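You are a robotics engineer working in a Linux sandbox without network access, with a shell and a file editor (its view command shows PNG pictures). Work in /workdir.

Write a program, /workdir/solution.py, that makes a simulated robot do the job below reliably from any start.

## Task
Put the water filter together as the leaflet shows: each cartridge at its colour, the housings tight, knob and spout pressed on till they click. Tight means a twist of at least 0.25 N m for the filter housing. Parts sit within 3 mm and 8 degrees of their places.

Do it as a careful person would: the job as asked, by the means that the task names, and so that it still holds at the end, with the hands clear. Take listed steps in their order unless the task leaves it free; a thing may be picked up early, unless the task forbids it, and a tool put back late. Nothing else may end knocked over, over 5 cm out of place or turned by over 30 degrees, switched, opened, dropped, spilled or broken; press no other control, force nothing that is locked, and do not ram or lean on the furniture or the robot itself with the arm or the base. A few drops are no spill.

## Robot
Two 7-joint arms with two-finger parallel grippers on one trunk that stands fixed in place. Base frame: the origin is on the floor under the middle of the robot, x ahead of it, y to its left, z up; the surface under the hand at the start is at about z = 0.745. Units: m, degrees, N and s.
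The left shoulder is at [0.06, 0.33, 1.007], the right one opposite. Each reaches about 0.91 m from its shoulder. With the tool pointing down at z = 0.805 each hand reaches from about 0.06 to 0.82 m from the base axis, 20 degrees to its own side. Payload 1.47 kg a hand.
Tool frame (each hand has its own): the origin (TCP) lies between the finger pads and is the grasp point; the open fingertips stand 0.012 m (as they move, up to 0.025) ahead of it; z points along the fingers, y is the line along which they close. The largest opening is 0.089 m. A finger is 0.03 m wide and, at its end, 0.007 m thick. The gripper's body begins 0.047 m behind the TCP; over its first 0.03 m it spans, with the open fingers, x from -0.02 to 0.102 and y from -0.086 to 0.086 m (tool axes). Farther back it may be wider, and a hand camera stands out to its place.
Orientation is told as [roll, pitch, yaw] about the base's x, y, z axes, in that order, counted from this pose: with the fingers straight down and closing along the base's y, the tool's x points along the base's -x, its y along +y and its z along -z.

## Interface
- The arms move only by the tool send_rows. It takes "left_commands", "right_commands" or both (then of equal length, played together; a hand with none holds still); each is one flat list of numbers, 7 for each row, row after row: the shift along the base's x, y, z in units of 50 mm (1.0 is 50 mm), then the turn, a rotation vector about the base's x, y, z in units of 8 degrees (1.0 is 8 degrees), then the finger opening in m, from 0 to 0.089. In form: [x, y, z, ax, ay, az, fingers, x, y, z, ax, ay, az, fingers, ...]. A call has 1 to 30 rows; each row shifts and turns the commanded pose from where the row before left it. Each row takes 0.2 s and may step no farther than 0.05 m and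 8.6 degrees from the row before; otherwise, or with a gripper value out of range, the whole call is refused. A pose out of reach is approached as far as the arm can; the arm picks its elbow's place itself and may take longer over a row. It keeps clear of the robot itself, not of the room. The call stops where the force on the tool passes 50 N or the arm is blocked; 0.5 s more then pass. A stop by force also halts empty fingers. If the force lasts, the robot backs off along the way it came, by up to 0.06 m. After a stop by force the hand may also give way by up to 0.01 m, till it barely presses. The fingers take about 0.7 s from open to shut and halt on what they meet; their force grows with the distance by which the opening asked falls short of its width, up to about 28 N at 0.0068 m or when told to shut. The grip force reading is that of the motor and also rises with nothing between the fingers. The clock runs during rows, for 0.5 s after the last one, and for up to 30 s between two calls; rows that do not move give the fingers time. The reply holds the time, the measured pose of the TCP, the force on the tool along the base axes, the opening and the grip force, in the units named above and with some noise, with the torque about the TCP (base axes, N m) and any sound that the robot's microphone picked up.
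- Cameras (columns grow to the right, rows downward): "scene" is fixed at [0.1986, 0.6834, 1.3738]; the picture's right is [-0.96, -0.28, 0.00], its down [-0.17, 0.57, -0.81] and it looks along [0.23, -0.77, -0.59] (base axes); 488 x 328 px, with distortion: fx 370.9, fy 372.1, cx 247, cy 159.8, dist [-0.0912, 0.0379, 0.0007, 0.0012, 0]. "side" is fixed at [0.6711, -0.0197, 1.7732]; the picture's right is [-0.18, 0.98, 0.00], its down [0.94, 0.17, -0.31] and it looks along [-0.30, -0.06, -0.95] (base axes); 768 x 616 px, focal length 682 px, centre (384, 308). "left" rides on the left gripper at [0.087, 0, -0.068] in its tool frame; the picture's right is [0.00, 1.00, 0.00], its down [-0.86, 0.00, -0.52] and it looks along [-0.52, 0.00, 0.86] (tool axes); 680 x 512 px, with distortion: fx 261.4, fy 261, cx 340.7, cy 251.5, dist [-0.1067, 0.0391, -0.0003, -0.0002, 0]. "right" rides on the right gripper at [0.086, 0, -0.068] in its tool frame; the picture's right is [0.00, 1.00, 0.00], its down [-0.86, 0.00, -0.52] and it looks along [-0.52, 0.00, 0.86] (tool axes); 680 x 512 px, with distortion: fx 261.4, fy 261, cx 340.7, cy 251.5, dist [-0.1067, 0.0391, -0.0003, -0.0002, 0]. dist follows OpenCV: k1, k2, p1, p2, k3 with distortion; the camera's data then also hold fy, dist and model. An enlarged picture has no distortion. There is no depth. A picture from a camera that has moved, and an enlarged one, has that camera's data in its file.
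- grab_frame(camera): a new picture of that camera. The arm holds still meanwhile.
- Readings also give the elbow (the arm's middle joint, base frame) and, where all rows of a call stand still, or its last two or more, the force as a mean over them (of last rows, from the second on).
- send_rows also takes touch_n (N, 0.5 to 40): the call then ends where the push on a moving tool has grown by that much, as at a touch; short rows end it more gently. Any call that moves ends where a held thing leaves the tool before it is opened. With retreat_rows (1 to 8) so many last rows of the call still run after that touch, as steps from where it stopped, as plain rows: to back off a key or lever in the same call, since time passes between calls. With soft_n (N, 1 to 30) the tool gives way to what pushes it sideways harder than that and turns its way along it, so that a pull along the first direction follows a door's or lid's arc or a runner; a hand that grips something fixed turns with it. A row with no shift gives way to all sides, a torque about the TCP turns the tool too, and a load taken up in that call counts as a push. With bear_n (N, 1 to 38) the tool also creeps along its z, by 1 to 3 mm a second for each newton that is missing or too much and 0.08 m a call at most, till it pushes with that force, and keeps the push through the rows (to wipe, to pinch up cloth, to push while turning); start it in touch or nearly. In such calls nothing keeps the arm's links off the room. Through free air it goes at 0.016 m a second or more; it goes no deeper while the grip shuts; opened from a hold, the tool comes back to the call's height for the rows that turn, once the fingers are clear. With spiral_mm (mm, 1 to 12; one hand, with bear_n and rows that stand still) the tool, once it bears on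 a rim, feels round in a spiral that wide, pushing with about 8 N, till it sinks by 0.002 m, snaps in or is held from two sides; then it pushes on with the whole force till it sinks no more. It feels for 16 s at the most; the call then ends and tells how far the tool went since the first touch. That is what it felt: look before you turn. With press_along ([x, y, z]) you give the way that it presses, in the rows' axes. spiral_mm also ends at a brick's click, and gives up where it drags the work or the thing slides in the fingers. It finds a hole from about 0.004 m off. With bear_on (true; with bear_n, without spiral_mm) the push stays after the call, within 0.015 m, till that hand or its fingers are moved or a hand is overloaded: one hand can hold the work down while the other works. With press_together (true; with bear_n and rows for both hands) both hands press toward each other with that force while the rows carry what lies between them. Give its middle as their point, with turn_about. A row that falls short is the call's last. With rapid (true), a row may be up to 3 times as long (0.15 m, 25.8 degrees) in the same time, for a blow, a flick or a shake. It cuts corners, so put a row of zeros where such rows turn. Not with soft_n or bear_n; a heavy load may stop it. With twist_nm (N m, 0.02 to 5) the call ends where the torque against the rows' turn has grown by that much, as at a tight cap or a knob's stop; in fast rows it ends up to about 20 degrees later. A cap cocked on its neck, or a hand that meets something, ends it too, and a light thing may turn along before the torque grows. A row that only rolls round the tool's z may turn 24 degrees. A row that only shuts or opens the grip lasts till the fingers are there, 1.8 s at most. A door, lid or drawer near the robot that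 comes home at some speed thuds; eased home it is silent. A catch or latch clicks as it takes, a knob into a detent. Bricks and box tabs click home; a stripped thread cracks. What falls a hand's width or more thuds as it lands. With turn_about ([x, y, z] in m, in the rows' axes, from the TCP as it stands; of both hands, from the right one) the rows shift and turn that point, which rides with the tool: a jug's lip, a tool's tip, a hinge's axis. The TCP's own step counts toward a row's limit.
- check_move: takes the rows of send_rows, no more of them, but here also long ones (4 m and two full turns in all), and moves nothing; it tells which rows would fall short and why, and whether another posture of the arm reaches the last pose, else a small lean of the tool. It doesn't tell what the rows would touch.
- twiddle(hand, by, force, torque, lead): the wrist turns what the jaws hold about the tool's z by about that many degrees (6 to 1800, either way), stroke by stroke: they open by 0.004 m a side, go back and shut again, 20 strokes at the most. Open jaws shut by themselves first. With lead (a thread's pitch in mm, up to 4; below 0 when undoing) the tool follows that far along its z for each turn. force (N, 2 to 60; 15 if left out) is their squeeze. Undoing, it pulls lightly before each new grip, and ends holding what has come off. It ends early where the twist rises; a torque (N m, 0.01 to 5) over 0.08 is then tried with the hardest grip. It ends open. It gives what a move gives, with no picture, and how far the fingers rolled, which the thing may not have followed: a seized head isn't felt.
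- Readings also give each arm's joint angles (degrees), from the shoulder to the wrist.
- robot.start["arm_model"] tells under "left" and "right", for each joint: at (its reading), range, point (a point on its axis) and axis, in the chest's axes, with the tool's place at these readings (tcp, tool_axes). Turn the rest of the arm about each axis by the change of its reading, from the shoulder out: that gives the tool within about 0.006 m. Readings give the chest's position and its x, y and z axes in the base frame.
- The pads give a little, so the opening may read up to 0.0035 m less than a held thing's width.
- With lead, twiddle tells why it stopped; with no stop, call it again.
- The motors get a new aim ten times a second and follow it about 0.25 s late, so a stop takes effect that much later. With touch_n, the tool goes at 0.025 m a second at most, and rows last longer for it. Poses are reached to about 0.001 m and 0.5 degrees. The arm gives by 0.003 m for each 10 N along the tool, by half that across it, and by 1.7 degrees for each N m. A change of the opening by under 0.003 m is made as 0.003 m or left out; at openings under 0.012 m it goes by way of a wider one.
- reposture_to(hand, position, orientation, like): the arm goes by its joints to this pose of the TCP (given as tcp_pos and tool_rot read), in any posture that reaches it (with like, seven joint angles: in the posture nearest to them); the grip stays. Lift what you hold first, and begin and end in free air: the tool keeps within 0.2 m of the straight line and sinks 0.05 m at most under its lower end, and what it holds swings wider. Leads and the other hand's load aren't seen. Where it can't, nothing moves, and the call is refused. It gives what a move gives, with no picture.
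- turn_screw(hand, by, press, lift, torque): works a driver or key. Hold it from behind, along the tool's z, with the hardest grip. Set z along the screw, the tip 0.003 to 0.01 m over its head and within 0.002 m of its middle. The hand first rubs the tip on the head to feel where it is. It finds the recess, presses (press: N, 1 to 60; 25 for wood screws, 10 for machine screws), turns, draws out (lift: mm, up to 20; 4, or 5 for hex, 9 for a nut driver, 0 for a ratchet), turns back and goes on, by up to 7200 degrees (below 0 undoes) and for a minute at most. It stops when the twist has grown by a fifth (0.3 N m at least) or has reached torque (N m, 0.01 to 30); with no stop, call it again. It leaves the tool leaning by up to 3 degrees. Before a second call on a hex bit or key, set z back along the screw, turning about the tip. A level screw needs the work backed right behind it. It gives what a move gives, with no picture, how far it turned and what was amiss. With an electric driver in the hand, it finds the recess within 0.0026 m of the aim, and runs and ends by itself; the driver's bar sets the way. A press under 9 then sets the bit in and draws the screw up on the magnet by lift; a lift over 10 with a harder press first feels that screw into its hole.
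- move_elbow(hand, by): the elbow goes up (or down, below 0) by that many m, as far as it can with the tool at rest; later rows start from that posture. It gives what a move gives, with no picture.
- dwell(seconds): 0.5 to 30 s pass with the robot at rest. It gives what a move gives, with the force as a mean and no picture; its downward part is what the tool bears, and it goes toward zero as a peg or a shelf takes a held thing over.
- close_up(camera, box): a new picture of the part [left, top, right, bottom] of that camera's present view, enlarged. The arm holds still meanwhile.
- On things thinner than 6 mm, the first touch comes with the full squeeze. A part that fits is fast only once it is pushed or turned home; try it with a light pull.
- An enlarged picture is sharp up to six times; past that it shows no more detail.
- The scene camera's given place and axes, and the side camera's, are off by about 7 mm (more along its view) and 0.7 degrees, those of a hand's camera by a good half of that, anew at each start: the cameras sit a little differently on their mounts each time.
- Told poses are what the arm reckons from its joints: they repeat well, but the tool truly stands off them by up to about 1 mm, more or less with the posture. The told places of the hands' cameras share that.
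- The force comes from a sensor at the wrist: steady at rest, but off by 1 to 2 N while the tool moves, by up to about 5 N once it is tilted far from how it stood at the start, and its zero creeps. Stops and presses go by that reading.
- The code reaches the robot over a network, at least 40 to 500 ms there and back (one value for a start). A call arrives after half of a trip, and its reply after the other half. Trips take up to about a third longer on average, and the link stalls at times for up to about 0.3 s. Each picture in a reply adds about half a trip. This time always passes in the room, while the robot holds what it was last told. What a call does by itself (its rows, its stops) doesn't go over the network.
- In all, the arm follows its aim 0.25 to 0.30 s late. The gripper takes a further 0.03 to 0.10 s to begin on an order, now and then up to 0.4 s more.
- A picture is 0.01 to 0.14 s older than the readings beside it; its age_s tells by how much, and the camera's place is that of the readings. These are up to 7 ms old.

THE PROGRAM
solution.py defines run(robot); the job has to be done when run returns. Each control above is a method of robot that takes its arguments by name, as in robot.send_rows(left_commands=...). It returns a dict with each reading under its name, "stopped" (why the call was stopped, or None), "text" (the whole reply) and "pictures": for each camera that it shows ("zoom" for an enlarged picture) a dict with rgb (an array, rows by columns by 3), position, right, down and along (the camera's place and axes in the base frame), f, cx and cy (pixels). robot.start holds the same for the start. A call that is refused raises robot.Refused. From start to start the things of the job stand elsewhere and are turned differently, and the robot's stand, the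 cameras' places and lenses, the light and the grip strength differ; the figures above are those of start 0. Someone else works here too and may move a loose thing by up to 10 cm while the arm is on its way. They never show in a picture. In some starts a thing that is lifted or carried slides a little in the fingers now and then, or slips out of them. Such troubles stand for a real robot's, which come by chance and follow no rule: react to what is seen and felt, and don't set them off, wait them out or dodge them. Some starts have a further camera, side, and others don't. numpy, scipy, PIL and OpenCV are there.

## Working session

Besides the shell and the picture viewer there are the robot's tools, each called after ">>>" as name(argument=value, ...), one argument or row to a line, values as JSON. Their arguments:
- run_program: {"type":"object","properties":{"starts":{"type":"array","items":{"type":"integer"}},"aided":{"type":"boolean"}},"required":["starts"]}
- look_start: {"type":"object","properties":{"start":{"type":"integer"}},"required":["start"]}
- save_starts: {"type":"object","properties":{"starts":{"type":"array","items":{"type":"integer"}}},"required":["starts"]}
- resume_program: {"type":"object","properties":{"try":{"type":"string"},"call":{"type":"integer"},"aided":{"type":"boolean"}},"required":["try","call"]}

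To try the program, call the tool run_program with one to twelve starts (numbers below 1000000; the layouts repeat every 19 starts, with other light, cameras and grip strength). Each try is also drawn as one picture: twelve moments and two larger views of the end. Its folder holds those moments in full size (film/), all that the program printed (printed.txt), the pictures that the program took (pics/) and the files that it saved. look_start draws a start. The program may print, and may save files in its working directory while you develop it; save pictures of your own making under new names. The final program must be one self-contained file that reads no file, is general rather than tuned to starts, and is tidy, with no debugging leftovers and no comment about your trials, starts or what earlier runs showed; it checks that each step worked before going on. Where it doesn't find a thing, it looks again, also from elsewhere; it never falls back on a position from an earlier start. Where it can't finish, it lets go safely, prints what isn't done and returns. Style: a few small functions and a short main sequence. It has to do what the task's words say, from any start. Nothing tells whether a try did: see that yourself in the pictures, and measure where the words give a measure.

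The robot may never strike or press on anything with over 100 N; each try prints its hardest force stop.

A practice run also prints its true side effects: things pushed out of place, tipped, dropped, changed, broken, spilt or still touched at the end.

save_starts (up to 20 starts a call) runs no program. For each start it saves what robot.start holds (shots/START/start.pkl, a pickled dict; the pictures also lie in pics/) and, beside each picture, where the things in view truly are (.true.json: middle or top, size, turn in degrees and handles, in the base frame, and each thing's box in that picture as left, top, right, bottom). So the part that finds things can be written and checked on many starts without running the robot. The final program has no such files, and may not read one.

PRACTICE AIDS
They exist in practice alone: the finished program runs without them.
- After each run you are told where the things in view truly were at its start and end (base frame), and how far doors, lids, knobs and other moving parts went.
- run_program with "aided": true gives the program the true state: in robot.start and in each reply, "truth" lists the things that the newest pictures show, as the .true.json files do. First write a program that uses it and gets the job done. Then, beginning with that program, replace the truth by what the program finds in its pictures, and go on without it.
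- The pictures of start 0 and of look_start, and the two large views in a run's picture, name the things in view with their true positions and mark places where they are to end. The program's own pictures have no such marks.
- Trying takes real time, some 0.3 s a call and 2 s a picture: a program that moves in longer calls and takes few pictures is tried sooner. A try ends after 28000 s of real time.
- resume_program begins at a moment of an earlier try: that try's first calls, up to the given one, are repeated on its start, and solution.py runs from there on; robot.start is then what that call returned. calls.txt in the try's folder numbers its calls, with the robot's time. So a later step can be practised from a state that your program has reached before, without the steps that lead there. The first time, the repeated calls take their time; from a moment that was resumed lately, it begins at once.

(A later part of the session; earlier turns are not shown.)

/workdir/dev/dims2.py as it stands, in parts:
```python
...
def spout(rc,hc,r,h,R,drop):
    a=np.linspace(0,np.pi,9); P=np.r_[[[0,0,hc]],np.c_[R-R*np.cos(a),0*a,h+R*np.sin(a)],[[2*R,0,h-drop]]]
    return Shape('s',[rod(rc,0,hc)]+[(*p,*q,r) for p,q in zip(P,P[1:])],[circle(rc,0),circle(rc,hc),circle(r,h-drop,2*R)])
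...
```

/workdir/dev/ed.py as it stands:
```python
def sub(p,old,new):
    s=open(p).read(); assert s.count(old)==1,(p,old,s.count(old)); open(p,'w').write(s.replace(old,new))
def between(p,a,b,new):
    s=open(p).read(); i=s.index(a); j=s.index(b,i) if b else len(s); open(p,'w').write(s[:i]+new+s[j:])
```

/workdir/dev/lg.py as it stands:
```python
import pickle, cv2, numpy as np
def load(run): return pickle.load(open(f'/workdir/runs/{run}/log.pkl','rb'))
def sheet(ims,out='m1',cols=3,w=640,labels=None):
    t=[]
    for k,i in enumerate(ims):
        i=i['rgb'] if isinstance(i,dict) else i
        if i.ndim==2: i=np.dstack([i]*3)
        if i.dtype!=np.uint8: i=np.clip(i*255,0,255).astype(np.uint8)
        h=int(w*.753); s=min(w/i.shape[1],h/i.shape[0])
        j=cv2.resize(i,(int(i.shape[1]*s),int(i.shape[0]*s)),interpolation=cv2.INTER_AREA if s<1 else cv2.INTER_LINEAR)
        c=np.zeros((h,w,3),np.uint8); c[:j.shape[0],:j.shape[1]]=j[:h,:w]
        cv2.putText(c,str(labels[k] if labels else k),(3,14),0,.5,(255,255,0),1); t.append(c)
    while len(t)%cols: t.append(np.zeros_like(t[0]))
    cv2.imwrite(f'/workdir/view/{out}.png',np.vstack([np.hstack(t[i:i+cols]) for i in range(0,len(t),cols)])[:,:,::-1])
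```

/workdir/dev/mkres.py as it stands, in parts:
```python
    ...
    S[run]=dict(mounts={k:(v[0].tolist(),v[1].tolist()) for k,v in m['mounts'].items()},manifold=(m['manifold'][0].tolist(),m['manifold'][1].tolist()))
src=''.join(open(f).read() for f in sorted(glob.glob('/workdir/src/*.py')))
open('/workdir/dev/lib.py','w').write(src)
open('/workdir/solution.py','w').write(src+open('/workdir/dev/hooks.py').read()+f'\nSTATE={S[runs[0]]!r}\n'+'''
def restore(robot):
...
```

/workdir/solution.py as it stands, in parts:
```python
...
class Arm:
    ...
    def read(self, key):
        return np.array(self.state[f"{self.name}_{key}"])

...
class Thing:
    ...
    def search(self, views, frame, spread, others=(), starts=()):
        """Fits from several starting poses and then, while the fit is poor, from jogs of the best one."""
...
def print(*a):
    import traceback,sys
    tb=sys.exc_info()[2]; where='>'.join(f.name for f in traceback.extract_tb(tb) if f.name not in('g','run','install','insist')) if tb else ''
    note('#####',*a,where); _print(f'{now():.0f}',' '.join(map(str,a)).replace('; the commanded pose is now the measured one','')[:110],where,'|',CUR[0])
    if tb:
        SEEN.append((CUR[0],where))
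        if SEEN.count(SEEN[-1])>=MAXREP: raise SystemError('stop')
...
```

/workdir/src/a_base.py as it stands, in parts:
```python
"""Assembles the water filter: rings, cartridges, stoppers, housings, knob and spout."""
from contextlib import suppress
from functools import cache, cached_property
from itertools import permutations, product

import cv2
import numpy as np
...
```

>>> run_program(
  starts=[47,39,5,10],
)

```text
start 47: the program ran to its end; ended at 2045 s after 945 calls; force stops 0; side effects: wf knob on the floor; picture: runs/038_start47/film.png
truly, at the start (base frame, m): seal ring middle [0.394, 0.177, 0.758], turned 5.0 degrees; sediment cartridge middle [0.678, 0.288, 0.792], turned 4.0 degrees; cartridge stopper middle [0.611, 0.151, 0.757], turned -123.0 degrees; seal ring middle [0.401, 0.09, 0.758], turned 5.0 degrees; carbon cartridge middle [0.522, 0.299, 0.792], turned -158.0 degrees; cartridge stopper middle [0.587, 0.361, 0.757], turned -38.0 degrees; seal ring middle [0.409, 0.004, 0.758], turned 5.0 degrees; ceramic cartridge middle [0.598, 0.276, 0.792], turned -106.0 degrees; cartridge stopper middle [0.686, 0.182, 0.757], turned -43.0 degrees; filter housing middle [0.689, -0.229, 0.771], turned 75.0 degrees; filter housing middle [0.599, -0.325, 0.771], turned 127.0 degrees; filter housing middle [0.5, -0.208, 0.771], turned 93.0 degrees; swan spout middle [0.654, -0.12, 0.835], turned -99.0 degrees; tap knob middle [0.417, -0.129, 0.755], turned 125.0 degrees; brown studded roller middle [0.415, 0.585, 0.76], turned -90.0 degrees; red studded roller middle [0.42, 0.66, 0.76], turned -90.0 degrees
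truly, at the end (base frame, m): seal ring middle [0.525, 0.17, 0.777], turned 3.0 degrees; sediment cartridge middle [0.525, 0.17, 0.834], turned -16.0 degrees; cartridge stopper middle [0.526, 0.0, 0.886], turned -111.0 degrees; seal ring middle [0.525, 0.085, 0.777], turned 11.0 degrees; carbon cartridge middle [0.525, 0.085, 0.834], turned 172.0 degrees; cartridge stopper middle [0.525, 0.085, 0.886], turned 95.0 degrees; seal ring middle [0.525, 0.0, 0.777], turned 15.0 degrees; ceramic cartridge middle [0.525, 0.0, 0.834], turned -137.0 degrees; cartridge stopper middle [0.525, 0.17, 0.886], turned -54.0 degrees; filter housing middle [0.525, 0.0, 0.85], turned 144.0 degrees; filter housing middle [0.525, 0.085, 0.85], turned 163.0 degrees; filter housing middle [0.525, 0.17, 0.85], turned -171.0 degrees; swan spout middle [0.654, -0.12, 0.835], turned -99.0 degrees; tap knob middle [0.32, 0.003, 0.013], turned 65.0 degrees; spout stand middle [0.656, -0.106, 0.759], turned -99.0 degrees; seal rest middle [0.399, 0.087, 0.75], turned -85.0 degrees
492 Trouble with the stopper: DROPPED take | stop-sed
718 Trouble with the stopper: DROPPED take | stop-car
LEANT 945.5 send_rows ['the left forearm leant on something, up to 8 N'] [ 21.   43.7   0.2 103.5   0.  -34.3 -10.1]
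LEANT 947.2 send_rows ['the left forearm leant on something, up to 9 N'] [ 2.090e+01  4.370e+01  3.000e-01  1.034e+02 -1.000e-01 -3.410e+01
 -1.000e+01]
947 Trouble with the stopper: DROPPED take | stop-cer
LEANT 948.7 send_rows ['the left forearm leant on something, up to 9 N'] [ 20.8  29.7   0.3 123.   -0.2 -39.3 -10. ]
1812 Trouble with the knob: DROPPED take | knob-0.16
1870 Trouble with the knob: it is not in sight take>take | knob-0.16
1925 Trouble with the knob: it is not in sight take>take | knob-0.16
1987 Trouble with the knob: it is not in sight take>take | knob-0.16
2045 Trouble with the knob: it is not in sight take>take | knob-0.16

start 39: the program ran to its end; ended at 2003 s after 886 calls; force stops 0; side effects: none; picture: runs/038_start39/film.png
truly, at the start (base frame, m): seal ring middle [0.435, 0.148, 0.758], turned -1.0 degrees; sediment cartridge middle [0.666, 0.189, 0.792], turned -19.0 degrees; cartridge stopper middle [0.522, 0.366, 0.757], turned 63.0 degrees; seal ring middle [0.433, 0.061, 0.758], turned -1.0 degrees; carbon cartridge middle [0.559, 0.269, 0.792], turned 19.0 degrees; cartridge stopper middle [0.738, 0.265, 0.757], turned -8.0 degrees; seal ring middle [0.431, -0.026, 0.758], turned -1.0 degrees; ceramic cartridge middle [0.466, 0.243, 0.792], turned -128.0 degrees; cartridge stopper middle [0.683, 0.08, 0.757], turned 53.0 degrees; filter housing middle [0.752, -0.243, 0.771], turned -129.0 degrees; filter housing middle [0.656, -0.266, 0.771], turned 76.0 degrees; filter housing middle [0.493, -0.254, 0.771], turned -6.0 degrees; swan spout middle [0.677, -0.065, 0.835], turned -78.0 degrees; tap knob middle [0.456, -0.13, 0.755], turned -68.0 degrees; seal rest middle [0.433, 0.061, 0.75], turned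 -91.0 degrees; spout stand middle [0.674, -0.05, 0.759], turned -78.0 degrees
truly, at the end (base frame, m): seal ring middle [0.576, 0.0, 0.777], turned -58.0 degrees; sediment cartridge middle [0.575, 0.17, 0.834], turned -29.0 degrees; cartridge stopper middle [0.575, 0.17, 0.887], turned 32.0 degrees; seal ring middle [0.575, 0.084, 0.777], turned 46.0 degrees; carbon cartridge middle [0.575, 0.085, 0.834], turned 9.0 degrees; cartridge stopper middle [0.575, 0.085, 0.888], turned -28.0 degrees; seal ring middle [0.575, 0.17, 0.777], turned 34.0 degrees; ceramic cartridge middle [0.575, 0.0, 0.834], turned -146.0 degrees; cartridge stopper middle [0.576, 0.0, 0.886], turned -37.0 degrees; filter housing middle [0.575, 0.0, 0.85], turned 118.0 degrees; filter housing middle [0.575, 0.085, 0.85], turned 155.0 degrees; filter housing middle [0.575, 0.17, 0.85], turned 180.0 degrees; swan spout middle [0.6, -0.106, 0.854], turned -89.0 degrees; tap knob middle [0.549, -0.078, 0.785], turned 76.0 degrees; spout stand middle [0.674, -0.049, 0.759], turned -78.0 degrees; seal rest middle [0.432, 0.061, 0.75], turned -90.0 degrees
484 Trouble with the stopper: DROPPED take | stop-sed
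686 Trouble with the stopper: DROPPED take | stop-car
871 Trouble with the stopper: DROPPED take | stop-cer
1701 Trouble with the knob: DROPPED take | knob-0.16

start 5: the program ran to its end; ended at 2224 s after 975 calls; force stops 0; side effects: none; picture: runs/038_start5/film.png
truly, at the start (base frame, m): seal ring middle [0.341, 0.051, 0.758], turned 19.0 degrees; sediment cartridge middle [0.602, 0.136, 0.792], turned 79.0 degrees; cartridge stopper middle [0.608, 0.239, 0.757], turned 65.0 degrees; seal ring middle [0.369, -0.031, 0.758], turned 19.0 degrees; carbon cartridge middle [0.54, 0.163, 0.792], turned -7.0 degrees; cartridge stopper middle [0.394, 0.214, 0.757], turned 147.0 degrees; seal ring middle [0.398, -0.113, 0.758], turned 19.0 degrees; ceramic cartridge middle [0.616, -0.028, 0.792], turned 103.0 degrees; cartridge stopper middle [0.339, 0.14, 0.757], turned -175.0 degrees; filter housing middle [0.597, -0.331, 0.771], turned 75.0 degrees; filter housing middle [0.424, -0.428, 0.771], turned 75.0 degrees; filter housing middle [0.48, -0.305, 0.815], turned 0.0 degrees; swan spout middle [0.63, -0.185, 0.835], turned -96.0 degrees; tap knob middle [0.391, -0.286, 0.755], turned -24.0 degrees; seal rest middle [0.369, -0.031, 0.75], turned -71.0 degrees; spout stand middle [0.632, -0.17, 0.759], turned -96.0 degrees
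truly, at the end (base frame, m): seal ring middle [0.475, 0.02, 0.777], turned 34.0 degrees; sediment cartridge middle [0.475, 0.02, 0.834], turned 70.0 degrees; cartridge stopper middle [0.475, 0.02, 0.888], turned 35.0 degrees; seal ring middle [0.475, -0.065, 0.777], turned 4.0 degrees; carbon cartridge middle [0.475, -0.065, 0.834], turned -31.0 degrees; cartridge stopper middle [0.476, -0.15, 0.887], turned 117.0 degrees; seal ring middle [0.475, -0.149, 0.777], turned -31.0 degrees; ceramic cartridge middle [0.475, -0.15, 0.834], turned 93.0 degrees; cartridge stopper middle [0.475, -0.065, 0.887], turned -177.0 degrees; filter housing middle [0.475, -0.15, 0.85], turned 64.0 degrees; filter housing middle [0.475, -0.065, 0.85], turned 143.0 degrees; filter housing middle [0.475, 0.02, 0.85], turned 37.0 degrees; swan spout middle [0.499, -0.256, 0.854], turned -91.0 degrees; tap knob middle [0.449, -0.228, 0.785], turned 71.0 degrees; spout stand middle [0.631, -0.169, 0.759], turned -96.0 degrees; ribbed roller middle [0.355, 0.36, 0.765], turned -90.0 degrees
327 Trouble with the sediment cartridge: stopped in row 12 (left hand): the held thing left the tool take>take>pick_up>rise>go | sedi+0.09
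600 Trouble with the stopper: DROPPED take | stop-sed
785 Trouble with the stopper: it is not where it was take>take>pick_up>find_again | stop-car
928 Trouble with the stopper: the left arm does not reach [0.31 0.21 1.04] take>swing | stop-car
1131 Trouble with the stopper: the left arm does not reach [0.35 0.15 1.04] take>swing | stop-cer
1947 Trouble with the knob: the right arm does not reach [ 0.39 -0.29  1.04] take>swing | knob-0.16

start 10: the program ran to its end; ended at 1598 s after 722 calls; force stops 0; side effects: none; picture: runs/038_start10/film.png
truly, at the start (base frame, m): seal ring middle [0.354, 0.027, 0.758], turned -3.0 degrees; sediment cartridge middle [0.559, 0.171, 0.792], turned -115.0 degrees; cartridge stopper middle [0.467, 0.145, 0.757], turned -101.0 degrees; seal ring middle [0.35, -0.06, 0.758], turned -3.0 degrees; carbon cartridge middle [0.45, 0.303, 0.792], turned -42.0 degrees; cartridge stopper middle [0.597, 0.03, 0.757], turned 61.0 degrees; seal ring middle [0.345, -0.147, 0.758], turned -3.0 degrees; ceramic cartridge middle [0.583, 0.101, 0.792], turned -100.0 degrees; cartridge stopper middle [0.471, 0.215, 0.757], turned -85.0 degrees; filter housing middle [0.7, -0.341, 0.771], turned -146.0 degrees; filter housing middle [0.528, -0.405, 0.771], turned -140.0 degrees; filter housing middle [0.505, -0.268, 0.771], turned -57.0 degrees; swan spout middle [0.584, -0.183, 0.835], turned -93.0 degrees; tap knob middle [0.325, -0.23, 0.755], turned -4.0 degrees; spout stand middle [0.584, -0.168, 0.759], turned -93.0 degrees; seal rest middle [0.35, -0.06, 0.75], turned -93.0 degrees
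truly, at the end (base frame, m): seal ring middle [0.475, -0.014, 0.777], turned -9.0 degrees; sediment cartridge middle [0.475, 0.07, 0.834], turned -116.0 degrees; cartridge stopper middle [0.475, -0.015, 0.887], turned -60.0 degrees; seal ring middle [0.474, -0.1, 0.777], turned -16.0 degrees; carbon cartridge middle [0.475, -0.015, 0.834], turned -83.0 degrees; cartridge stopper middle [0.538, -0.149, 0.758], turned -73.0 degrees; seal ring middle [0.475, 0.071, 0.777], turned 26.0 degrees; ceramic cartridge middle [0.475, -0.1, 0.834], turned -130.0 degrees; cartridge stopper middle [0.476, 0.07, 0.887], turned -104.0 degrees; filter housing middle [0.7, -0.341, 0.771], turned -146.0 degrees; filter housing middle [0.528, -0.405, 0.771], turned -140.0 degrees; filter housing middle [0.505, -0.268, 0.771], turned -57.0 degrees; swan spout middle [0.586, -0.184, 0.835], turned -93.0 degrees; tap knob middle [0.325, -0.23, 0.755], turned -4.0 degrees; spout stand middle [0.587, -0.169, 0.759], turned -94.0 degrees; seal rest middle [0.35, -0.059, 0.75], turned -93.0 degrees
507 Trouble with the stopper: DROPPED take | stop-sed
757 Trouble with the stopper: DROPPED take | stop-car
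997 Trouble with the stopper: no hand can get at it take>take>pick_up>choose | stop-cer
1151 Trouble with the stopper: no hand can get at it take>take>pick_up>choose | stop-cer
1263 Trouble with the stopper: the fingers met something on the way in take>take>pick_up>seize>close_in | stop-cer
1377 Trouble with the stopper: the fingers met something on the way in take>take>pick_up>seize>close_in | stop-cer
1488 Trouble with the stopper: the fingers met something on the way in take>take>pick_up>seize>close_in | stop-cer
1598 Trouble with the stopper: the fingers met something on the way in take>take>pick_up>seize>close_in | stop-cer
```

```bash
cd /workdir; for r in 47 39 5 10; do echo == $r; grep -h "examine.*\(stopper\|knob\)\|hand_over\|choose \(stopper\|knob\)\|#####" runs/038_start$r/notes.txt | grep -v "tilt [012]$" | sed -e 's/  */ /g; s/d \[.*at/at/' | cut -c1-130; done
```

```text
== 47
456 c228 choose stopper [0.586 0.36 0.757] left tilt 0 roll -3 cpu 3.2
492 c244 ##### Trouble with the stopper: DROPPED take
608 c304 fit examine v50 stopper 0.88 at [0.4513 0.271 0.7693] tilt 180
608 c304 choose stopper [0.686 0.181 0.756] left tilt 0 roll 3 cpu 4.4
672 c332 choose stopper [0.611 0.151 0.756] left tilt 0 roll 4 cpu 4.6
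718 c352 ##### Trouble with the stopper: DROPPED take
799 c394 fit examine v65 stopper 0.89 at [0.4515 0.271 0.7692] tilt 180
816 c402 fit examine v67 stopper 0.86 at [0.7584 0.0602 0.7691] tilt 179
816 c402 choose stopper [0.451 0.271 0.757] left tilt 0 roll -2 cpu 3.5
849 c414 choose stopper [0.42 0.13 1.07] right tilt 90 roll -33 cpu 0.5
860 c420 fit hand_over v70 stopper 0.75 at [0.42 0.1426 1.0692] tilt 92
871 c429 hand_over 
905 c448 choose stopper [0.759 0.06 0.757] left tilt 13 roll 23 cpu 2.1
947 c466 ##### Trouble with the stopper: DROPPED take
1023 c506 fit examine v83 stopper 0.74 at [ 0.6513 -0.0258 0.7668] tilt 132
1023 c506 choose stopper [ 0.646 -0.019 0.758] left tilt 28 roll -33 cpu 2.5
1061 c520 choose stopper [0.42 0.13 1.07] right tilt 53 roll -38 cpu 0.6
1072 c526 fit hand_over v86 stopper 0.77 at [0.42 0.1395 1.0621] tilt 53
1084 c535 hand_over 
1158 c572 fit hand_over v91 housing 0.76 at [ 0.4188 -0.0012 1.0196] tilt 46
1171 c581 hand_over 
1382 c645 fit hand_over v97 housing 0.78 at [ 0.421 -0.0038 1.0218] tilt 48
1395 c654 hand_over 
1602 c718 fit hand_over v103 housing 0.77 at [0.4189 0.0013 1.0205] tilt 45
1613 c725 hand_over 
1770 c774 choose knob [ 0.417 -0.129 0.754] right tilt 12 roll 1 cpu 6.3
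1812 c790 ##### Trouble with the knob: DROPPED take
1870 c822 ##### Trouble with the knob: it is not in sight take>take
1925 c852 ##### Trouble with the knob: it is not in sight take>take
1987 c882 ##### Trouble with the knob: it is not in sight take>take
2045 c912 ##### Trouble with the knob: it is not in sight take>take
== 39
448 c223 choose stopper [0.524 0.366 0.757] left tilt 0 roll -4 cpu 1.6
484 c239 ##### Trouble with the stopper: DROPPED take
599 c299 choose stopper [0.465 0.234 0.756] left tilt 1 roll 14 cpu 1.8
652 c323 choose stopper [0.684 0.079 0.756] left tilt 1 roll 4 cpu 1.5
686 c339 ##### Trouble with the stopper: DROPPED take
783 c391 fit examine v64 stopper 0.90 at [0.6838 0.1072 0.7648] tilt 132
783 c391 choose stopper [0.739 0.264 0.756] left tilt 0 roll -4 cpu 1.5
835 c415 choose stopper [0.678 0.113 0.758] left tilt 2 roll -27 cpu 1.4
871 c431 ##### Trouble with the stopper: DROPPED take
946 c473 choose stopper [0.694 0.157 0.756] left tilt 1 roll 4 cpu 0.6
1054 c527 fit hand_over v85 housing 0.78 at [ 4.2240e-01 -2.0000e-04 1.0251e+00] tilt 46
1066 c536 hand_over 
1269 c595 fit hand_over v90 housing 0.74 at [0.4223 0. 1.0251] tilt 46
1282 c604 hand_over 
1486 c663 fit hand_over v95 housing 0.72 at [0.42 0.0015 1.0236] tilt 45
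1499 c672 hand_over 
1661 c712 choose knob [ 0.456 -0.131 0.754] right tilt 12 roll 3 cpu 6.8
1701 c728 ##### Trouble with the knob: DROPPED take
1772 c768 choose knob [ 0.508 -0.104 0.754] right tilt 12 roll -6 cpu 20.7
1851 c792 choose knob [ 0.55 -0.077 0.784] left tilt 0 roll -30 cpu 1.2
== 5
327 c160 ##### Trouble with the sediment cartridge: stopped in row 12 (left hand): the held thing left the tool; the commanded pos
567 c277 choose stopper [0.341 0.141 0.757] right tilt 0 roll 1 cpu 0.6
600 c293 ##### Trouble with the stopper: DROPPED take
713 c353 choose stopper [0.608 0.239 0.756] left tilt 0 roll -1 cpu 0.8
768 c380 choose stopper [0.394 0.214 0.756] left tilt 0 roll 3 cpu 0.6
785 c385 ##### Trouble with the stopper: it is not where it was take>take>pick_up>find_again
840 c416 fit examine v72 stopper 0.04 at [0.3643 0.1811 0.7743] tilt 9
897 c444 fit examine v78 stopper 0.84 at [0.3375 0.1384 0.747 ] tilt 28
897 c444 choose stopper [0.311 0.209 0.756] left tilt 0 roll -4 cpu 0.8
928 c456 ##### Trouble with the stopper: the left arm does not reach [0.31 0.21 1.04] take>swing
1028 c506 fit examine v89 stopper 0.84 at [0.3385 0.1398 0.747 ] tilt 28
1044 c514 choose stopper [0.617 0.149 0.756] left tilt 0 roll -3 cpu 0.5
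1103 c546 choose stopper [0.342 0.144 0.758] left tilt 28 roll 2 cpu 0.2
1131 c559 ##### Trouble with the stopper: the left arm does not reach [0.35 0.15 1.04] take>swing
1235 c609 choose stopper [0.614 0.149 0.756] right tilt 12 roll 1 cpu 0.2
1530 c716 fit hand_over v119 housing 0.75 at [ 4.2020e-01 -5.0000e-04 1.0234e+00] tilt 48
1544 c725 hand_over 
1749 c788 fit hand_over v125 housing 0.79 at [4.2110e-01 1.0000e-04 1.0243e+00] tilt 49
1762 c797 hand_over 
1909 c836 choose knob [ 0.389 -0.286 0.754] right tilt 12 roll 11 cpu 9.0
1947 c849 ##### Trouble with the knob: the right arm does not reach [ 0.39 -0.29 1.04] take>swing
2053 c899 choose knob [0.614 0.152 0.754] left tilt 12 roll -2 cpu 11.5
2129 c928 choose knob [ 0.45 -0.228 0.784] right tilt 0 roll 95 cpu 1.7
== 10
467 c221 choose stopper [0.597 0.03 0.757] left tilt 0 roll -1 cpu 4.6
507 c237 ##### Trouble with the stopper: DROPPED take
619 c295 fit examine v49 stopper 0.35 at [ 0.5431 -0.1589 0.7896] tilt 130
638 c303 fit examine v51 stopper 0.71 at [ 0.5478 -0.1452 0.766 ] tilt 132
638 c303 choose stopper [0.471 0.214 0.756] left tilt 0 roll 4 cpu 8.3
708 c334 choose stopper [0.467 0.145 0.756] right tilt 1 roll 10 cpu 8.8
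757 c352 ##### Trouble with the stopper: DROPPED take
838 c392 fit examine v66 stopper 0.80 at [ 0.5467 -0.1444 0.7654] tilt 132
855 c402 fit examine v68 stopper 0.83 at [0.484 0.158 0.7466] tilt 28
855 c402 choose stopper [0.486 0.153 0.758] left tilt 6 roll -54 cpu 10.4
997 c457 ##### Trouble with the stopper: no hand can get at it take>take>pick_up>choose
1058 c488 fit examine v82 stopper 0.82 at [ 0.5466 -0.1451 0.7661] tilt 132
1151 c524 ##### Trouble with the stopper: no hand can get at it take>take>pick_up>choose
1215 c555 fit examine v95 stopper 0.83 at [ 0.5465 -0.1453 0.7661] tilt 132
1232 c563 choose stopper [ 0.538 -0.149 0.758] right tilt 4 roll -3 cpu 4.6
1263 c572 ##### Trouble with the stopper: the fingers met something on the way in take>take>pick_up>seize>close_in
1325 c604 fit examine v106 stopper 0.83 at [ 0.5465 -0.1449 0.7654] tilt 132
1342 c612 choose stopper [ 0.538 -0.148 0.758] left tilt 4 roll 65 cpu 4.8
1377 c623 ##### Trouble with the stopper: the fingers met something on the way in take>take>pick_up>seize>close_in
1442 c655 fit examine v117 stopper 0.83 at [ 0.5461 -0.1447 0.7656] tilt 132
1458 c663 choose stopper [ 0.538 -0.148 0.758] right tilt 4 roll -2 cpu 4.8
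1488 c672 ##### Trouble with the stopper: the fingers met something on the way in take>take>pick_up>seize>close_in
1548 c703 fit examine v128 stopper 0.83 at [ 0.5466 -0.1453 0.7659] tilt 132
1565 c711 choose stopper [ 0.539 -0.149 0.758] left tilt 4 roll 65 cpu 3.6
1598 c722 ##### Trouble with the stopper: the fingers met something on the way in take>take>pick_up>seize>close_in
```

```bash
cd /workdir && python - <<'E'
import sys; sys.path.insert(0,'dev')
from ed import *
sub('src/a_base.py','"""Assembles the water filter: rings, cartridges, stoppers, housings, knob and spout."""','''"""Assembles the water filter: rings, cartridges, stoppers, housings, knob and spout.

The hand cameras find the parts by their colours and then fit the parts' outlines to the edges in the pictures.
Each part is picked up, lined up over its seat by sight, lowered by feel and checked before the next one.
The main sequence is at the end of the file.
"""''')
import glob
for f in sorted(glob.glob('src/*.py')):
    s=open(f).read().rstrip('\n')+('\n' if 'i_main' in f else '\n\n\n'); open(f,'w').write(s)
E
cat src/*.py > solution.py; python - <<'E'
import ast,re,collections
s=open('/workdir/solution.py').read(); t=ast.parse(s)
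names=collections.Counter(re.findall(r'[A-Za-z_]\w*',re.sub(r'""".*?"""|#.*','',s,flags=re.S&0) ))
d=set()
for n in ast.walk(t):
    if isinstance(n,(ast.FunctionDef,ast.ClassDef)): d.add(n.name)
    if isinstance(n,ast.Name) and isinstance(n.ctx,ast.Store): d.add(n.id)
    if isinstance(n,ast.Attribute) and isinstance(n.ctx,ast.Store): d.add(n.attr)
    if isinstance(n,ast.arg): d.add(n.arg)
    if isinstance(n,ast.alias): d.add(n.asname or n.name)
print([x for x in d if names[x]<2]); print(max(map(len,s.split('\n'))),s.count('\n'),[i+1 for i,l in enumerate(s.split('\n')) if len(l)>125])
print('\n'.join(l.strip() for l in s.split('\n') if re.search(r'#(?! --)',l)))
E
python -c "import solution"; cp solution.py dev/final_039.py; cp -r src dev/src_039
```

```text
['__add__', '__matmul__', '__call__', 'run']
127 1212 [535, 544, 847, 1140]
REACH = 0.636      # from shoulder to wrist, a little short of a straight arm
self.mount, self.doubt = CAMERA, 0.008      # the camera's pose on the tool and how far it may be off
self.held, self.hold = None, None           # the thing in the fingers and its pose on the tool
self.style, self.origin = None, None        # the grip used on it and the pose it was taken from
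self.swivel = np.radians(0 if name == "left" else 35)      # keeps the right elbow off the wall
# log(red / green), log(blue / green) and log(green), each less the table's
for radius, z in self.brims:      # seen from above, only the far side of a rounded rim makes an edge
self.shape, self.pose, self.support = shape, pose, 0.9      # the support that a good view should give
# A mark is (colours, inside, outside): these colours show at the level points `inside`, and less at `outside`.
# A rest is (the shape's pose, the yaws to try, its marks about that pose's foot).
LEVELS = TABLE, TABLE + 0.011, TABLE + 0.030      # the table, the rings' rest and the manifold's top
ON_TABLE = (0.003, 0.003, 0, 0, 0, 0.05)                  # how a thing on the table may differ from a first guess
FREE = (0.004, 0.004, 0.004, 0.1, 0.1, 0.1, 0.001)        # the same for one that may have fallen
self.hold = tips @ Pose(-0.007 * way * abs(slant) * UP - point)      # the shape's pose on the tool
IN_HAND = (0.002, 0.001, 0.002, 0.01, 0.04, 0.02)      # how a held thing may differ from a first guess
LEVEL = (0.002, 0.002, 0, 0, 0, 0.002)                 # the same for a thing whose height is known
base = seat.base      # it is fixed, and only hidden by the part
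if arm.pose.p[2] > goal.p[2] + 0.0055:      # a part that is nearly in would drag its seat up with it
with suppress(Trouble):      # it is let go wherever it touches down
```

>>> run_program(
  starts=[60,61,62,63,64,65],
)

```text
start 60: the program ran to its end; ended at 1817 s after 735 calls; force stops 0; side effects: none; picture: runs/039_start60/film.png
truly, at the start (base frame, m): seal ring middle [0.477, 0.168, 0.758], turned 6.0 degrees; sediment cartridge middle [0.718, 0.194, 0.792], turned -158.0 degrees; cartridge stopper middle [0.653, 0.174, 0.757], turned -144.0 degrees; seal ring middle [0.486, 0.081, 0.758], turned 6.0 degrees; carbon cartridge middle [0.577, 0.323, 0.792], turned 8.0 degrees; cartridge stopper middle [0.643, 0.385, 0.757], turned -175.0 degrees; seal ring middle [0.495, -0.005, 0.758], turned 6.0 degrees; ceramic cartridge middle [0.697, 0.261, 0.792], turned 114.0 degrees; cartridge stopper middle [0.761, 0.096, 0.757], turned -70.0 degrees; filter housing middle [0.71, -0.192, 0.771], turned -108.0 degrees; filter housing middle [0.723, -0.291, 0.771], turned -86.0 degrees; filter housing middle [0.523, -0.26, 0.771], turned 151.0 degrees; swan spout middle [0.678, -0.044, 0.835], turned -81.0 degrees; tap knob middle [0.466, -0.089, 0.755], turned 60.0 degrees; seal rest middle [0.486, 0.081, 0.75], turned -84.0 degrees; ribbed roller middle [0.455, 0.51, 0.765], turned -90.0 degrees
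truly, at the end (base frame, m): seal ring middle [0.575, 0.17, 0.777], turned 15.0 degrees; sediment cartridge middle [0.575, 0.17, 0.834], turned -138.0 degrees; cartridge stopper middle [0.575, 0.0, 0.887], turned -142.0 degrees; seal ring middle [0.576, 0.085, 0.777], turned 32.0 degrees; carbon cartridge middle [0.575, 0.085, 0.834], turned -22.0 degrees; cartridge stopper middle [0.576, 0.17, 0.886], turned 165.0 degrees; seal ring middle [0.575, 0.0, 0.777], turned -39.0 degrees; ceramic cartridge middle [0.575, 0.0, 0.834], turned 94.0 degrees; cartridge stopper middle [0.575, 0.085, 0.888], turned -81.0 degrees; filter housing middle [0.575, 0.085, 0.85], turned 146.0 degrees; filter housing middle [0.575, 0.0, 0.85], turned 148.0 degrees; filter housing middle [0.575, 0.17, 0.85], turned -174.0 degrees; swan spout middle [0.599, -0.106, 0.854], turned -90.0 degrees; tap knob middle [0.549, -0.078, 0.785], turned 40.0 degrees; spout stand middle [0.675, -0.029, 0.759], turned -81.0 degrees; seal rest middle [0.486, 0.082, 0.75], turned -84.0 degrees
Trouble with the stopper: stopped in row 8 (left hand): the held thing left the tool; the commanded pose is now the measured one

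start 61: the program ran to its end; ended at 1723 s after 740 calls; force stops 0; side effects: none; picture: runs/039_start61/film.png
truly, at the start (base frame, m): seal ring middle [0.463, 0.125, 0.758], turned 5.0 degrees; sediment cartridge middle [0.71, 0.21, 0.792], turned 28.0 degrees; cartridge stopper middle [0.663, 0.318, 0.757], turned 34.0 degrees; seal ring middle [0.471, 0.039, 0.758], turned 5.0 degrees; carbon cartridge middle [0.781, 0.29, 0.792], turned 46.0 degrees; cartridge stopper middle [0.465, 0.29, 0.757], turned 179.0 degrees; seal ring middle [0.479, -0.048, 0.758], turned 5.0 degrees; ceramic cartridge middle [0.591, 0.227, 0.792], turned 132.0 degrees; cartridge stopper middle [0.717, 0.025, 0.757], turned -109.0 degrees; filter housing middle [0.8, -0.282, 0.771], turned 87.0 degrees; filter housing middle [0.562, -0.314, 0.771], turned 79.0 degrees; filter housing middle [0.665, -0.227, 0.815], turned -1.0 degrees; swan spout middle [0.693, -0.142, 0.835], turned -118.0 degrees; tap knob middle [0.485, -0.156, 0.755], turned -140.0 degrees; seal rest middle [0.471, 0.039, 0.75], turned -85.0 degrees; spout stand middle [0.7, -0.129, 0.759], turned -118.0 degrees
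truly, at the end (base frame, m): seal ring middle [0.575, 0.12, 0.777], turned 8.0 degrees; sediment cartridge middle [0.575, 0.12, 0.834], turned 18.0 degrees; cartridge stopper middle [0.576, 0.12, 0.888], turned 14.0 degrees; seal ring middle [0.575, 0.035, 0.777], turned 9.0 degrees; carbon cartridge middle [0.575, 0.035, 0.834], turned -159.0 degrees; cartridge stopper middle [0.575, 0.034, 0.888], turned 161.0 degrees; seal ring middle [0.575, -0.05, 0.777], turned -3.0 degrees; ceramic cartridge middle [0.575, -0.05, 0.834], turned 124.0 degrees; cartridge stopper middle [0.574, -0.05, 0.888], turned -126.0 degrees; filter housing middle [0.575, -0.05, 0.85], turned 75.0 degrees; filter housing middle [0.575, 0.035, 0.85], turned 155.0 degrees; filter housing middle [0.575, 0.12, 0.85], turned -21.0 degrees; swan spout middle [0.599, -0.156, 0.854], turned -89.0 degrees; tap knob middle [0.549, -0.128, 0.785], turned 93.0 degrees; spout stand middle [0.7, -0.129, 0.759], turned -118.0 degrees; ribbed roller middle [0.455, 0.46, 0.765], turned -90.0 degrees
Trouble with the carbon cartridge: stopped in row 5 (left hand): the held thing left the tool; the commanded pose is now the measured one

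start 62: the program ran to its end; ended at 1429 s after 600 calls; force stops 0; side effects: none; picture: runs/039_start62/film.png
truly, at the start (base frame, m): seal ring middle [0.341, 0.051, 0.758], turned 19.0 degrees; sediment cartridge middle [0.602, 0.136, 0.792], turned 79.0 degrees; cartridge stopper middle [0.608, 0.239, 0.757], turned 65.0 degrees; seal ring middle [0.369, -0.031, 0.758], turned 19.0 degrees; carbon cartridge middle [0.54, 0.163, 0.792], turned -7.0 degrees; cartridge stopper middle [0.394, 0.214, 0.757], turned 147.0 degrees; seal ring middle [0.398, -0.113, 0.758], turned 19.0 degrees; ceramic cartridge middle [0.616, -0.028, 0.792], turned 103.0 degrees; cartridge stopper middle [0.339, 0.14, 0.757], turned -175.0 degrees; filter housing middle [0.597, -0.331, 0.771], turned 75.0 degrees; filter housing middle [0.424, -0.428, 0.771], turned 75.0 degrees; filter housing middle [0.48, -0.305, 0.815], turned 0.0 degrees; swan spout middle [0.63, -0.185, 0.835], turned -96.0 degrees; tap knob middle [0.391, -0.286, 0.755], turned -24.0 degrees; seal rest middle [0.369, -0.031, 0.75], turned -71.0 degrees; spout stand middle [0.632, -0.17, 0.759], turned -96.0 degrees
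truly, at the end (base frame, m): seal ring middle [0.475, 0.02, 0.777], turned -4.0 degrees; sediment cartridge middle [0.475, 0.02, 0.834], turned 60.0 degrees; cartridge stopper middle [0.475, -0.15, 0.887], turned 26.0 degrees; seal ring middle [0.475, -0.065, 0.777], turned 10.0 degrees; carbon cartridge middle [0.475, -0.065, 0.834], turned -31.0 degrees; cartridge stopper middle [0.475, -0.065, 0.887], turned 112.0 degrees; seal ring middle [0.475, -0.15, 0.777], turned -36.0 degrees; ceramic cartridge middle [0.475, -0.15, 0.834], turned 93.0 degrees; cartridge stopper middle [0.475, 0.02, 0.887], turned 165.0 degrees; filter housing middle [0.475, -0.15, 0.85], turned 70.0 degrees; filter housing middle [0.475, -0.065, 0.85], turned 155.0 degrees; filter housing middle [0.475, 0.02, 0.85], turned 34.0 degrees; swan spout middle [0.499, -0.256, 0.854], turned -90.0 degrees; tap knob middle [0.449, -0.228, 0.785], turned -144.0 degrees; spout stand middle [0.631, -0.169, 0.759], turned -96.0 degrees; ribbed roller middle [0.355, 0.36, 0.765], turned -90.0 degrees

start 63: the program ran to its end; ended at 2110 s after 802 calls; force stops 0; side effects: none; picture: runs/039_start63/film.png
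truly, at the start (base frame, m): seal ring middle [0.389, 0.089, 0.758], turned -2.0 degrees; sediment cartridge middle [0.67, 0.104, 0.792], turned 178.0 degrees; cartridge stopper middle [0.389, 0.269, 0.757], turned -85.0 degrees; seal ring middle [0.386, 0.002, 0.758], turned -2.0 degrees; carbon cartridge middle [0.622, 0.207, 0.792], turned -94.0 degrees; cartridge stopper middle [0.541, 0.347, 0.757], turned 72.0 degrees; seal ring middle [0.383, -0.085, 0.758], turned -2.0 degrees; ceramic cartridge middle [0.523, 0.241, 0.792], turned -120.0 degrees; cartridge stopper middle [0.424, 0.203, 0.757], turned -93.0 degrees; filter housing middle [0.696, -0.31, 0.771], turned -25.0 degrees; filter housing middle [0.433, -0.335, 0.771], turned 119.0 degrees; filter housing middle [0.571, -0.263, 0.815], turned 24.0 degrees; swan spout middle [0.606, -0.099, 0.835], turned -90.0 degrees; tap knob middle [0.461, -0.154, 0.755], turned -104.0 degrees; seal rest middle [0.386, 0.002, 0.75], turned -92.0 degrees; spout stand middle [0.607, -0.084, 0.759], turned -90.0 degrees
truly, at the end (base frame, m): seal ring middle [0.525, -0.05, 0.777], turned -16.0 degrees; sediment cartridge middle [0.525, 0.12, 0.834], turned 178.0 degrees; cartridge stopper middle [0.525, 0.12, 0.887], turned -95.0 degrees; seal ring middle [0.525, 0.035, 0.777], turned -9.0 degrees; carbon cartridge middle [0.525, 0.035, 0.834], turned -114.0 degrees; cartridge stopper middle [0.526, 0.035, 0.886], turned 43.0 degrees; seal ring middle [0.525, 0.121, 0.777], turned 21.0 degrees; ceramic cartridge middle [0.525, -0.05, 0.834], turned -150.0 degrees; cartridge stopper middle [0.526, -0.05, 0.887], turned -123.0 degrees; filter housing middle [0.525, -0.05, 0.85], turned 145.0 degrees; filter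 housing middle [0.525, 0.035, 0.85], turned 159.0 degrees; filter housing middle [0.525, 0.12, 0.85], turned 52.0 degrees; swan spout middle [0.549, -0.156, 0.854], turned -89.0 degrees; tap knob middle [0.499, -0.128, 0.785], turned 124.0 degrees; spout stand middle [0.606, -0.084, 0.759], turned -91.0 degrees; ribbed roller middle [0.405, 0.46, 0.765], turned -90.0 degrees
Trouble with the knob: it is not where it was
Trouble with the knob: it is not where it was
Trouble with the knob: it is not where it was
Trouble with the knob: it is not where it was

start 64: the program ran to its end; ended at 1520 s after 593 calls; force stops 0; side effects: none; picture: runs/039_start64/film.png
truly, at the start (base frame, m): seal ring middle [0.47, 0.164, 0.758], turned -3.0 degrees; sediment cartridge middle [0.563, 0.307, 0.792], turned -101.0 degrees; cartridge stopper middle [0.471, 0.346, 0.757], turned -140.0 degrees; seal ring middle [0.466, 0.077, 0.758], turned -3.0 degrees; carbon cartridge middle [0.667, 0.38, 0.792], turned 142.0 degrees; cartridge stopper middle [0.677, 0.129, 0.757], turned -125.0 degrees; seal ring middle [0.462, -0.01, 0.758], turned -3.0 degrees; ceramic cartridge middle [0.662, 0.2, 0.792], turned -19.0 degrees; cartridge stopper middle [0.672, 0.286, 0.757], turned 96.0 degrees; filter housing middle [0.666, -0.216, 0.771], turned 36.0 degrees; filter housing middle [0.553, -0.283, 0.771], turned -46.0 degrees; filter housing middle [0.532, -0.148, 0.815], turned 60.0 degrees; swan spout middle [0.696, -0.048, 0.835], turned -94.0 degrees; tap knob middle [0.422, -0.159, 0.755], turned -11.0 degrees; seal rest middle [0.466, 0.077, 0.75], turned -93.0 degrees; ribbed roller middle [0.455, 0.51, 0.765], turned -90.0 degrees
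truly, at the end (base frame, m): seal ring middle [0.575, 0.171, 0.777], turned 0.0 degrees; sediment cartridge middle [0.575, 0.17, 0.835], turned -122.0 degrees; cartridge stopper middle [0.575, 0.085, 0.887], turned -170.0 degrees; seal ring middle [0.575, 0.086, 0.777], turned 1.0 degrees; carbon cartridge middle [0.575, 0.085, 0.834], turned 112.0 degrees; cartridge stopper middle [0.574, 0.171, 0.888], turned -124.0 degrees; seal ring middle [0.575, -0.001, 0.777], turned -18.0 degrees; ceramic cartridge middle [0.575, 0.0, 0.834], turned -38.0 degrees; cartridge stopper middle [0.575, 0.0, 0.887], turned 66.0 degrees; filter housing middle [0.575, 0.0, 0.85], turned 67.0 degrees; filter housing middle [0.575, 0.085, 0.85], turned 146.0 degrees; filter housing middle [0.575, 0.17, 0.85], turned 86.0 degrees; swan spout middle [0.599, -0.106, 0.854], turned -90.0 degrees; tap knob middle [0.549, -0.078, 0.785], turned -142.0 degrees; spout stand middle [0.697, -0.033, 0.759], turned -94.0 degrees; seal rest middle [0.466, 0.078, 0.75], turned -93.0 degrees

start 65: the program ran to its end; ended at 1612 s after 687 calls; force stops 0; side effects: none; picture: runs/039_start65/film.png
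truly, at the start (base frame, m): seal ring middle [0.406, 0.135, 0.758], turned -5.0 degrees; sediment cartridge middle [0.666, 0.225, 0.792], turned 140.0 degrees; cartridge stopper middle [0.634, 0.155, 0.757], turned -107.0 degrees; seal ring middle [0.398, 0.049, 0.758], turned -5.0 degrees; carbon cartridge middle [0.554, 0.319, 0.792], turned -155.0 degrees; cartridge stopper middle [0.467, 0.268, 0.757], turned -94.0 degrees; seal ring middle [0.389, -0.038, 0.758], turned -5.0 degrees; ceramic cartridge middle [0.374, 0.264, 0.792], turned 18.0 degrees; cartridge stopper middle [0.617, 0.328, 0.757], turned -97.0 degrees; filter housing middle [0.687, -0.292, 0.771], turned 0.0 degrees; filter housing middle [0.555, -0.333, 0.771], turned 78.0 degrees; filter housing middle [0.501, -0.206, 0.771], turned -89.0 degrees; swan spout middle [0.636, -0.025, 0.835], turned -101.0 degrees; tap knob middle [0.395, -0.133, 0.755], turned -122.0 degrees; seal rest middle [0.398, 0.049, 0.75], turned -95.0 degrees; ribbed roller middle [0.405, 0.46, 0.765], turned -90.0 degrees
truly, at the end (base frame, m): seal ring middle [0.525, -0.05, 0.777], turned -28.0 degrees; sediment cartridge middle [0.525, 0.12, 0.834], turned 131.0 degrees; cartridge stopper middle [0.525, -0.05, 0.888], turned -127.0 degrees; seal ring middle [0.525, 0.12, 0.777], turned -9.0 degrees; carbon cartridge middle [0.525, 0.035, 0.834], turned 174.0 degrees; cartridge stopper middle [0.526, 0.035, 0.887], turned -113.0 degrees; seal ring middle [0.525, 0.035, 0.777], turned -9.0 degrees; ceramic cartridge middle [0.525, -0.05, 0.834], turned -12.0 degrees; cartridge stopper middle [0.525, 0.12, 0.887], turned -121.0 degrees; filter housing middle [0.525, 0.035, 0.85], turned 164.0 degrees;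 filter housing middle [0.525, 0.12, 0.85], turned -175.0 degrees; filter housing middle [0.525, -0.05, 0.85], turned 158.0 degrees; swan spout middle [0.544, -0.155, 0.854], turned -101.0 degrees; tap knob middle [0.499, -0.128, 0.785], turned 78.0 degrees; spout stand middle [0.639, -0.01, 0.759], turned -101.0 degrees; ribbed roller middle [0.405, 0.46, 0.765], turned -90.0 degrees
Trouble with the housing: stopped in row 5 (right hand): the held thing left the tool; the commanded pose is now the measured one
```

```bash
cd /workdir && tail -45 runs/039_start65/calls.txt | tr '\n' ';'; echo; ls runs/039_start65/pics/*.png | tail -8; python - <<'E'
import sys; sys.path.insert(0,'dev')
from lg import *
import glob
F=sorted(glob.glob('runs/039_start65/pics/*.png'),key=lambda f:int(f.split('/')[-1].split('_')[0]))[-6:]
sheet([cv2.imread(f)[:,:,::-1] for f in F],labels=[f.split('/')[-1] for f in F],w=600)
E
```

```text
643 1530.1 s send_rows;644 1531.1 s send_rows;645 1532.2 s send_rows;646 1533.3 s send_rows;647 1534.4 s send_rows;648 1535.4 s send_rows;649 1536.5 s send_rows;650 1537.6 s send_rows;651 1538.7 s send_rows;652 1539.8 s send_rows;653 1540.8 s send_rows;654 1541.9 s send_rows;655 1543.0 s send_rows;656 1544.0 s send_rows;657 1545.1 s send_rows;658 1546.2 s send_rows;659 1547.3 s send_rows;660 1548.4 s send_rows;661 1550.0 s send_rows;662 1551.3 s send_rows;663 1554.1 s send_rows;664 1557.1 s reposture_to;665 1558.2 s send_rows;666 1559.5 s send_rows;667 1563.2 s reposture_to;668 1568.4 s send_rows;669 1568.5 s grab_frame;670 1570.7 s send_rows;671 1574.4 s send_rows;672 1575.9 s send_rows;673 1577.8 s send_rows;674 1581.1 s send_rows;675 1582.6 s reposture_to;676 1591.7 s send_rows;677 1591.8 s close_up;678 1593.9 s send_rows;679 1595.0 s send_rows;680 1596.0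 s send_rows;681 1597.1 s send_rows;682 1601.6 s send_rows;683 1604.3 s send_rows;684 1606.7 s send_rows;685 1609.0 s send_rows;686 1609.2 s close_up;687 1611.9 s send_rows;
runs/039_start65/pics/665_zoom.png
runs/039_start65/pics/670_zoom.png
runs/039_start65/pics/675_zoom.png
runs/039_start65/pics/684_zoom.png
runs/039_start65/pics/691_zoom.png
runs/039_start65/pics/726_right.png
runs/039_start65/pics/734_zoom.png
runs/039_start65/pics/743_zoom.png
```

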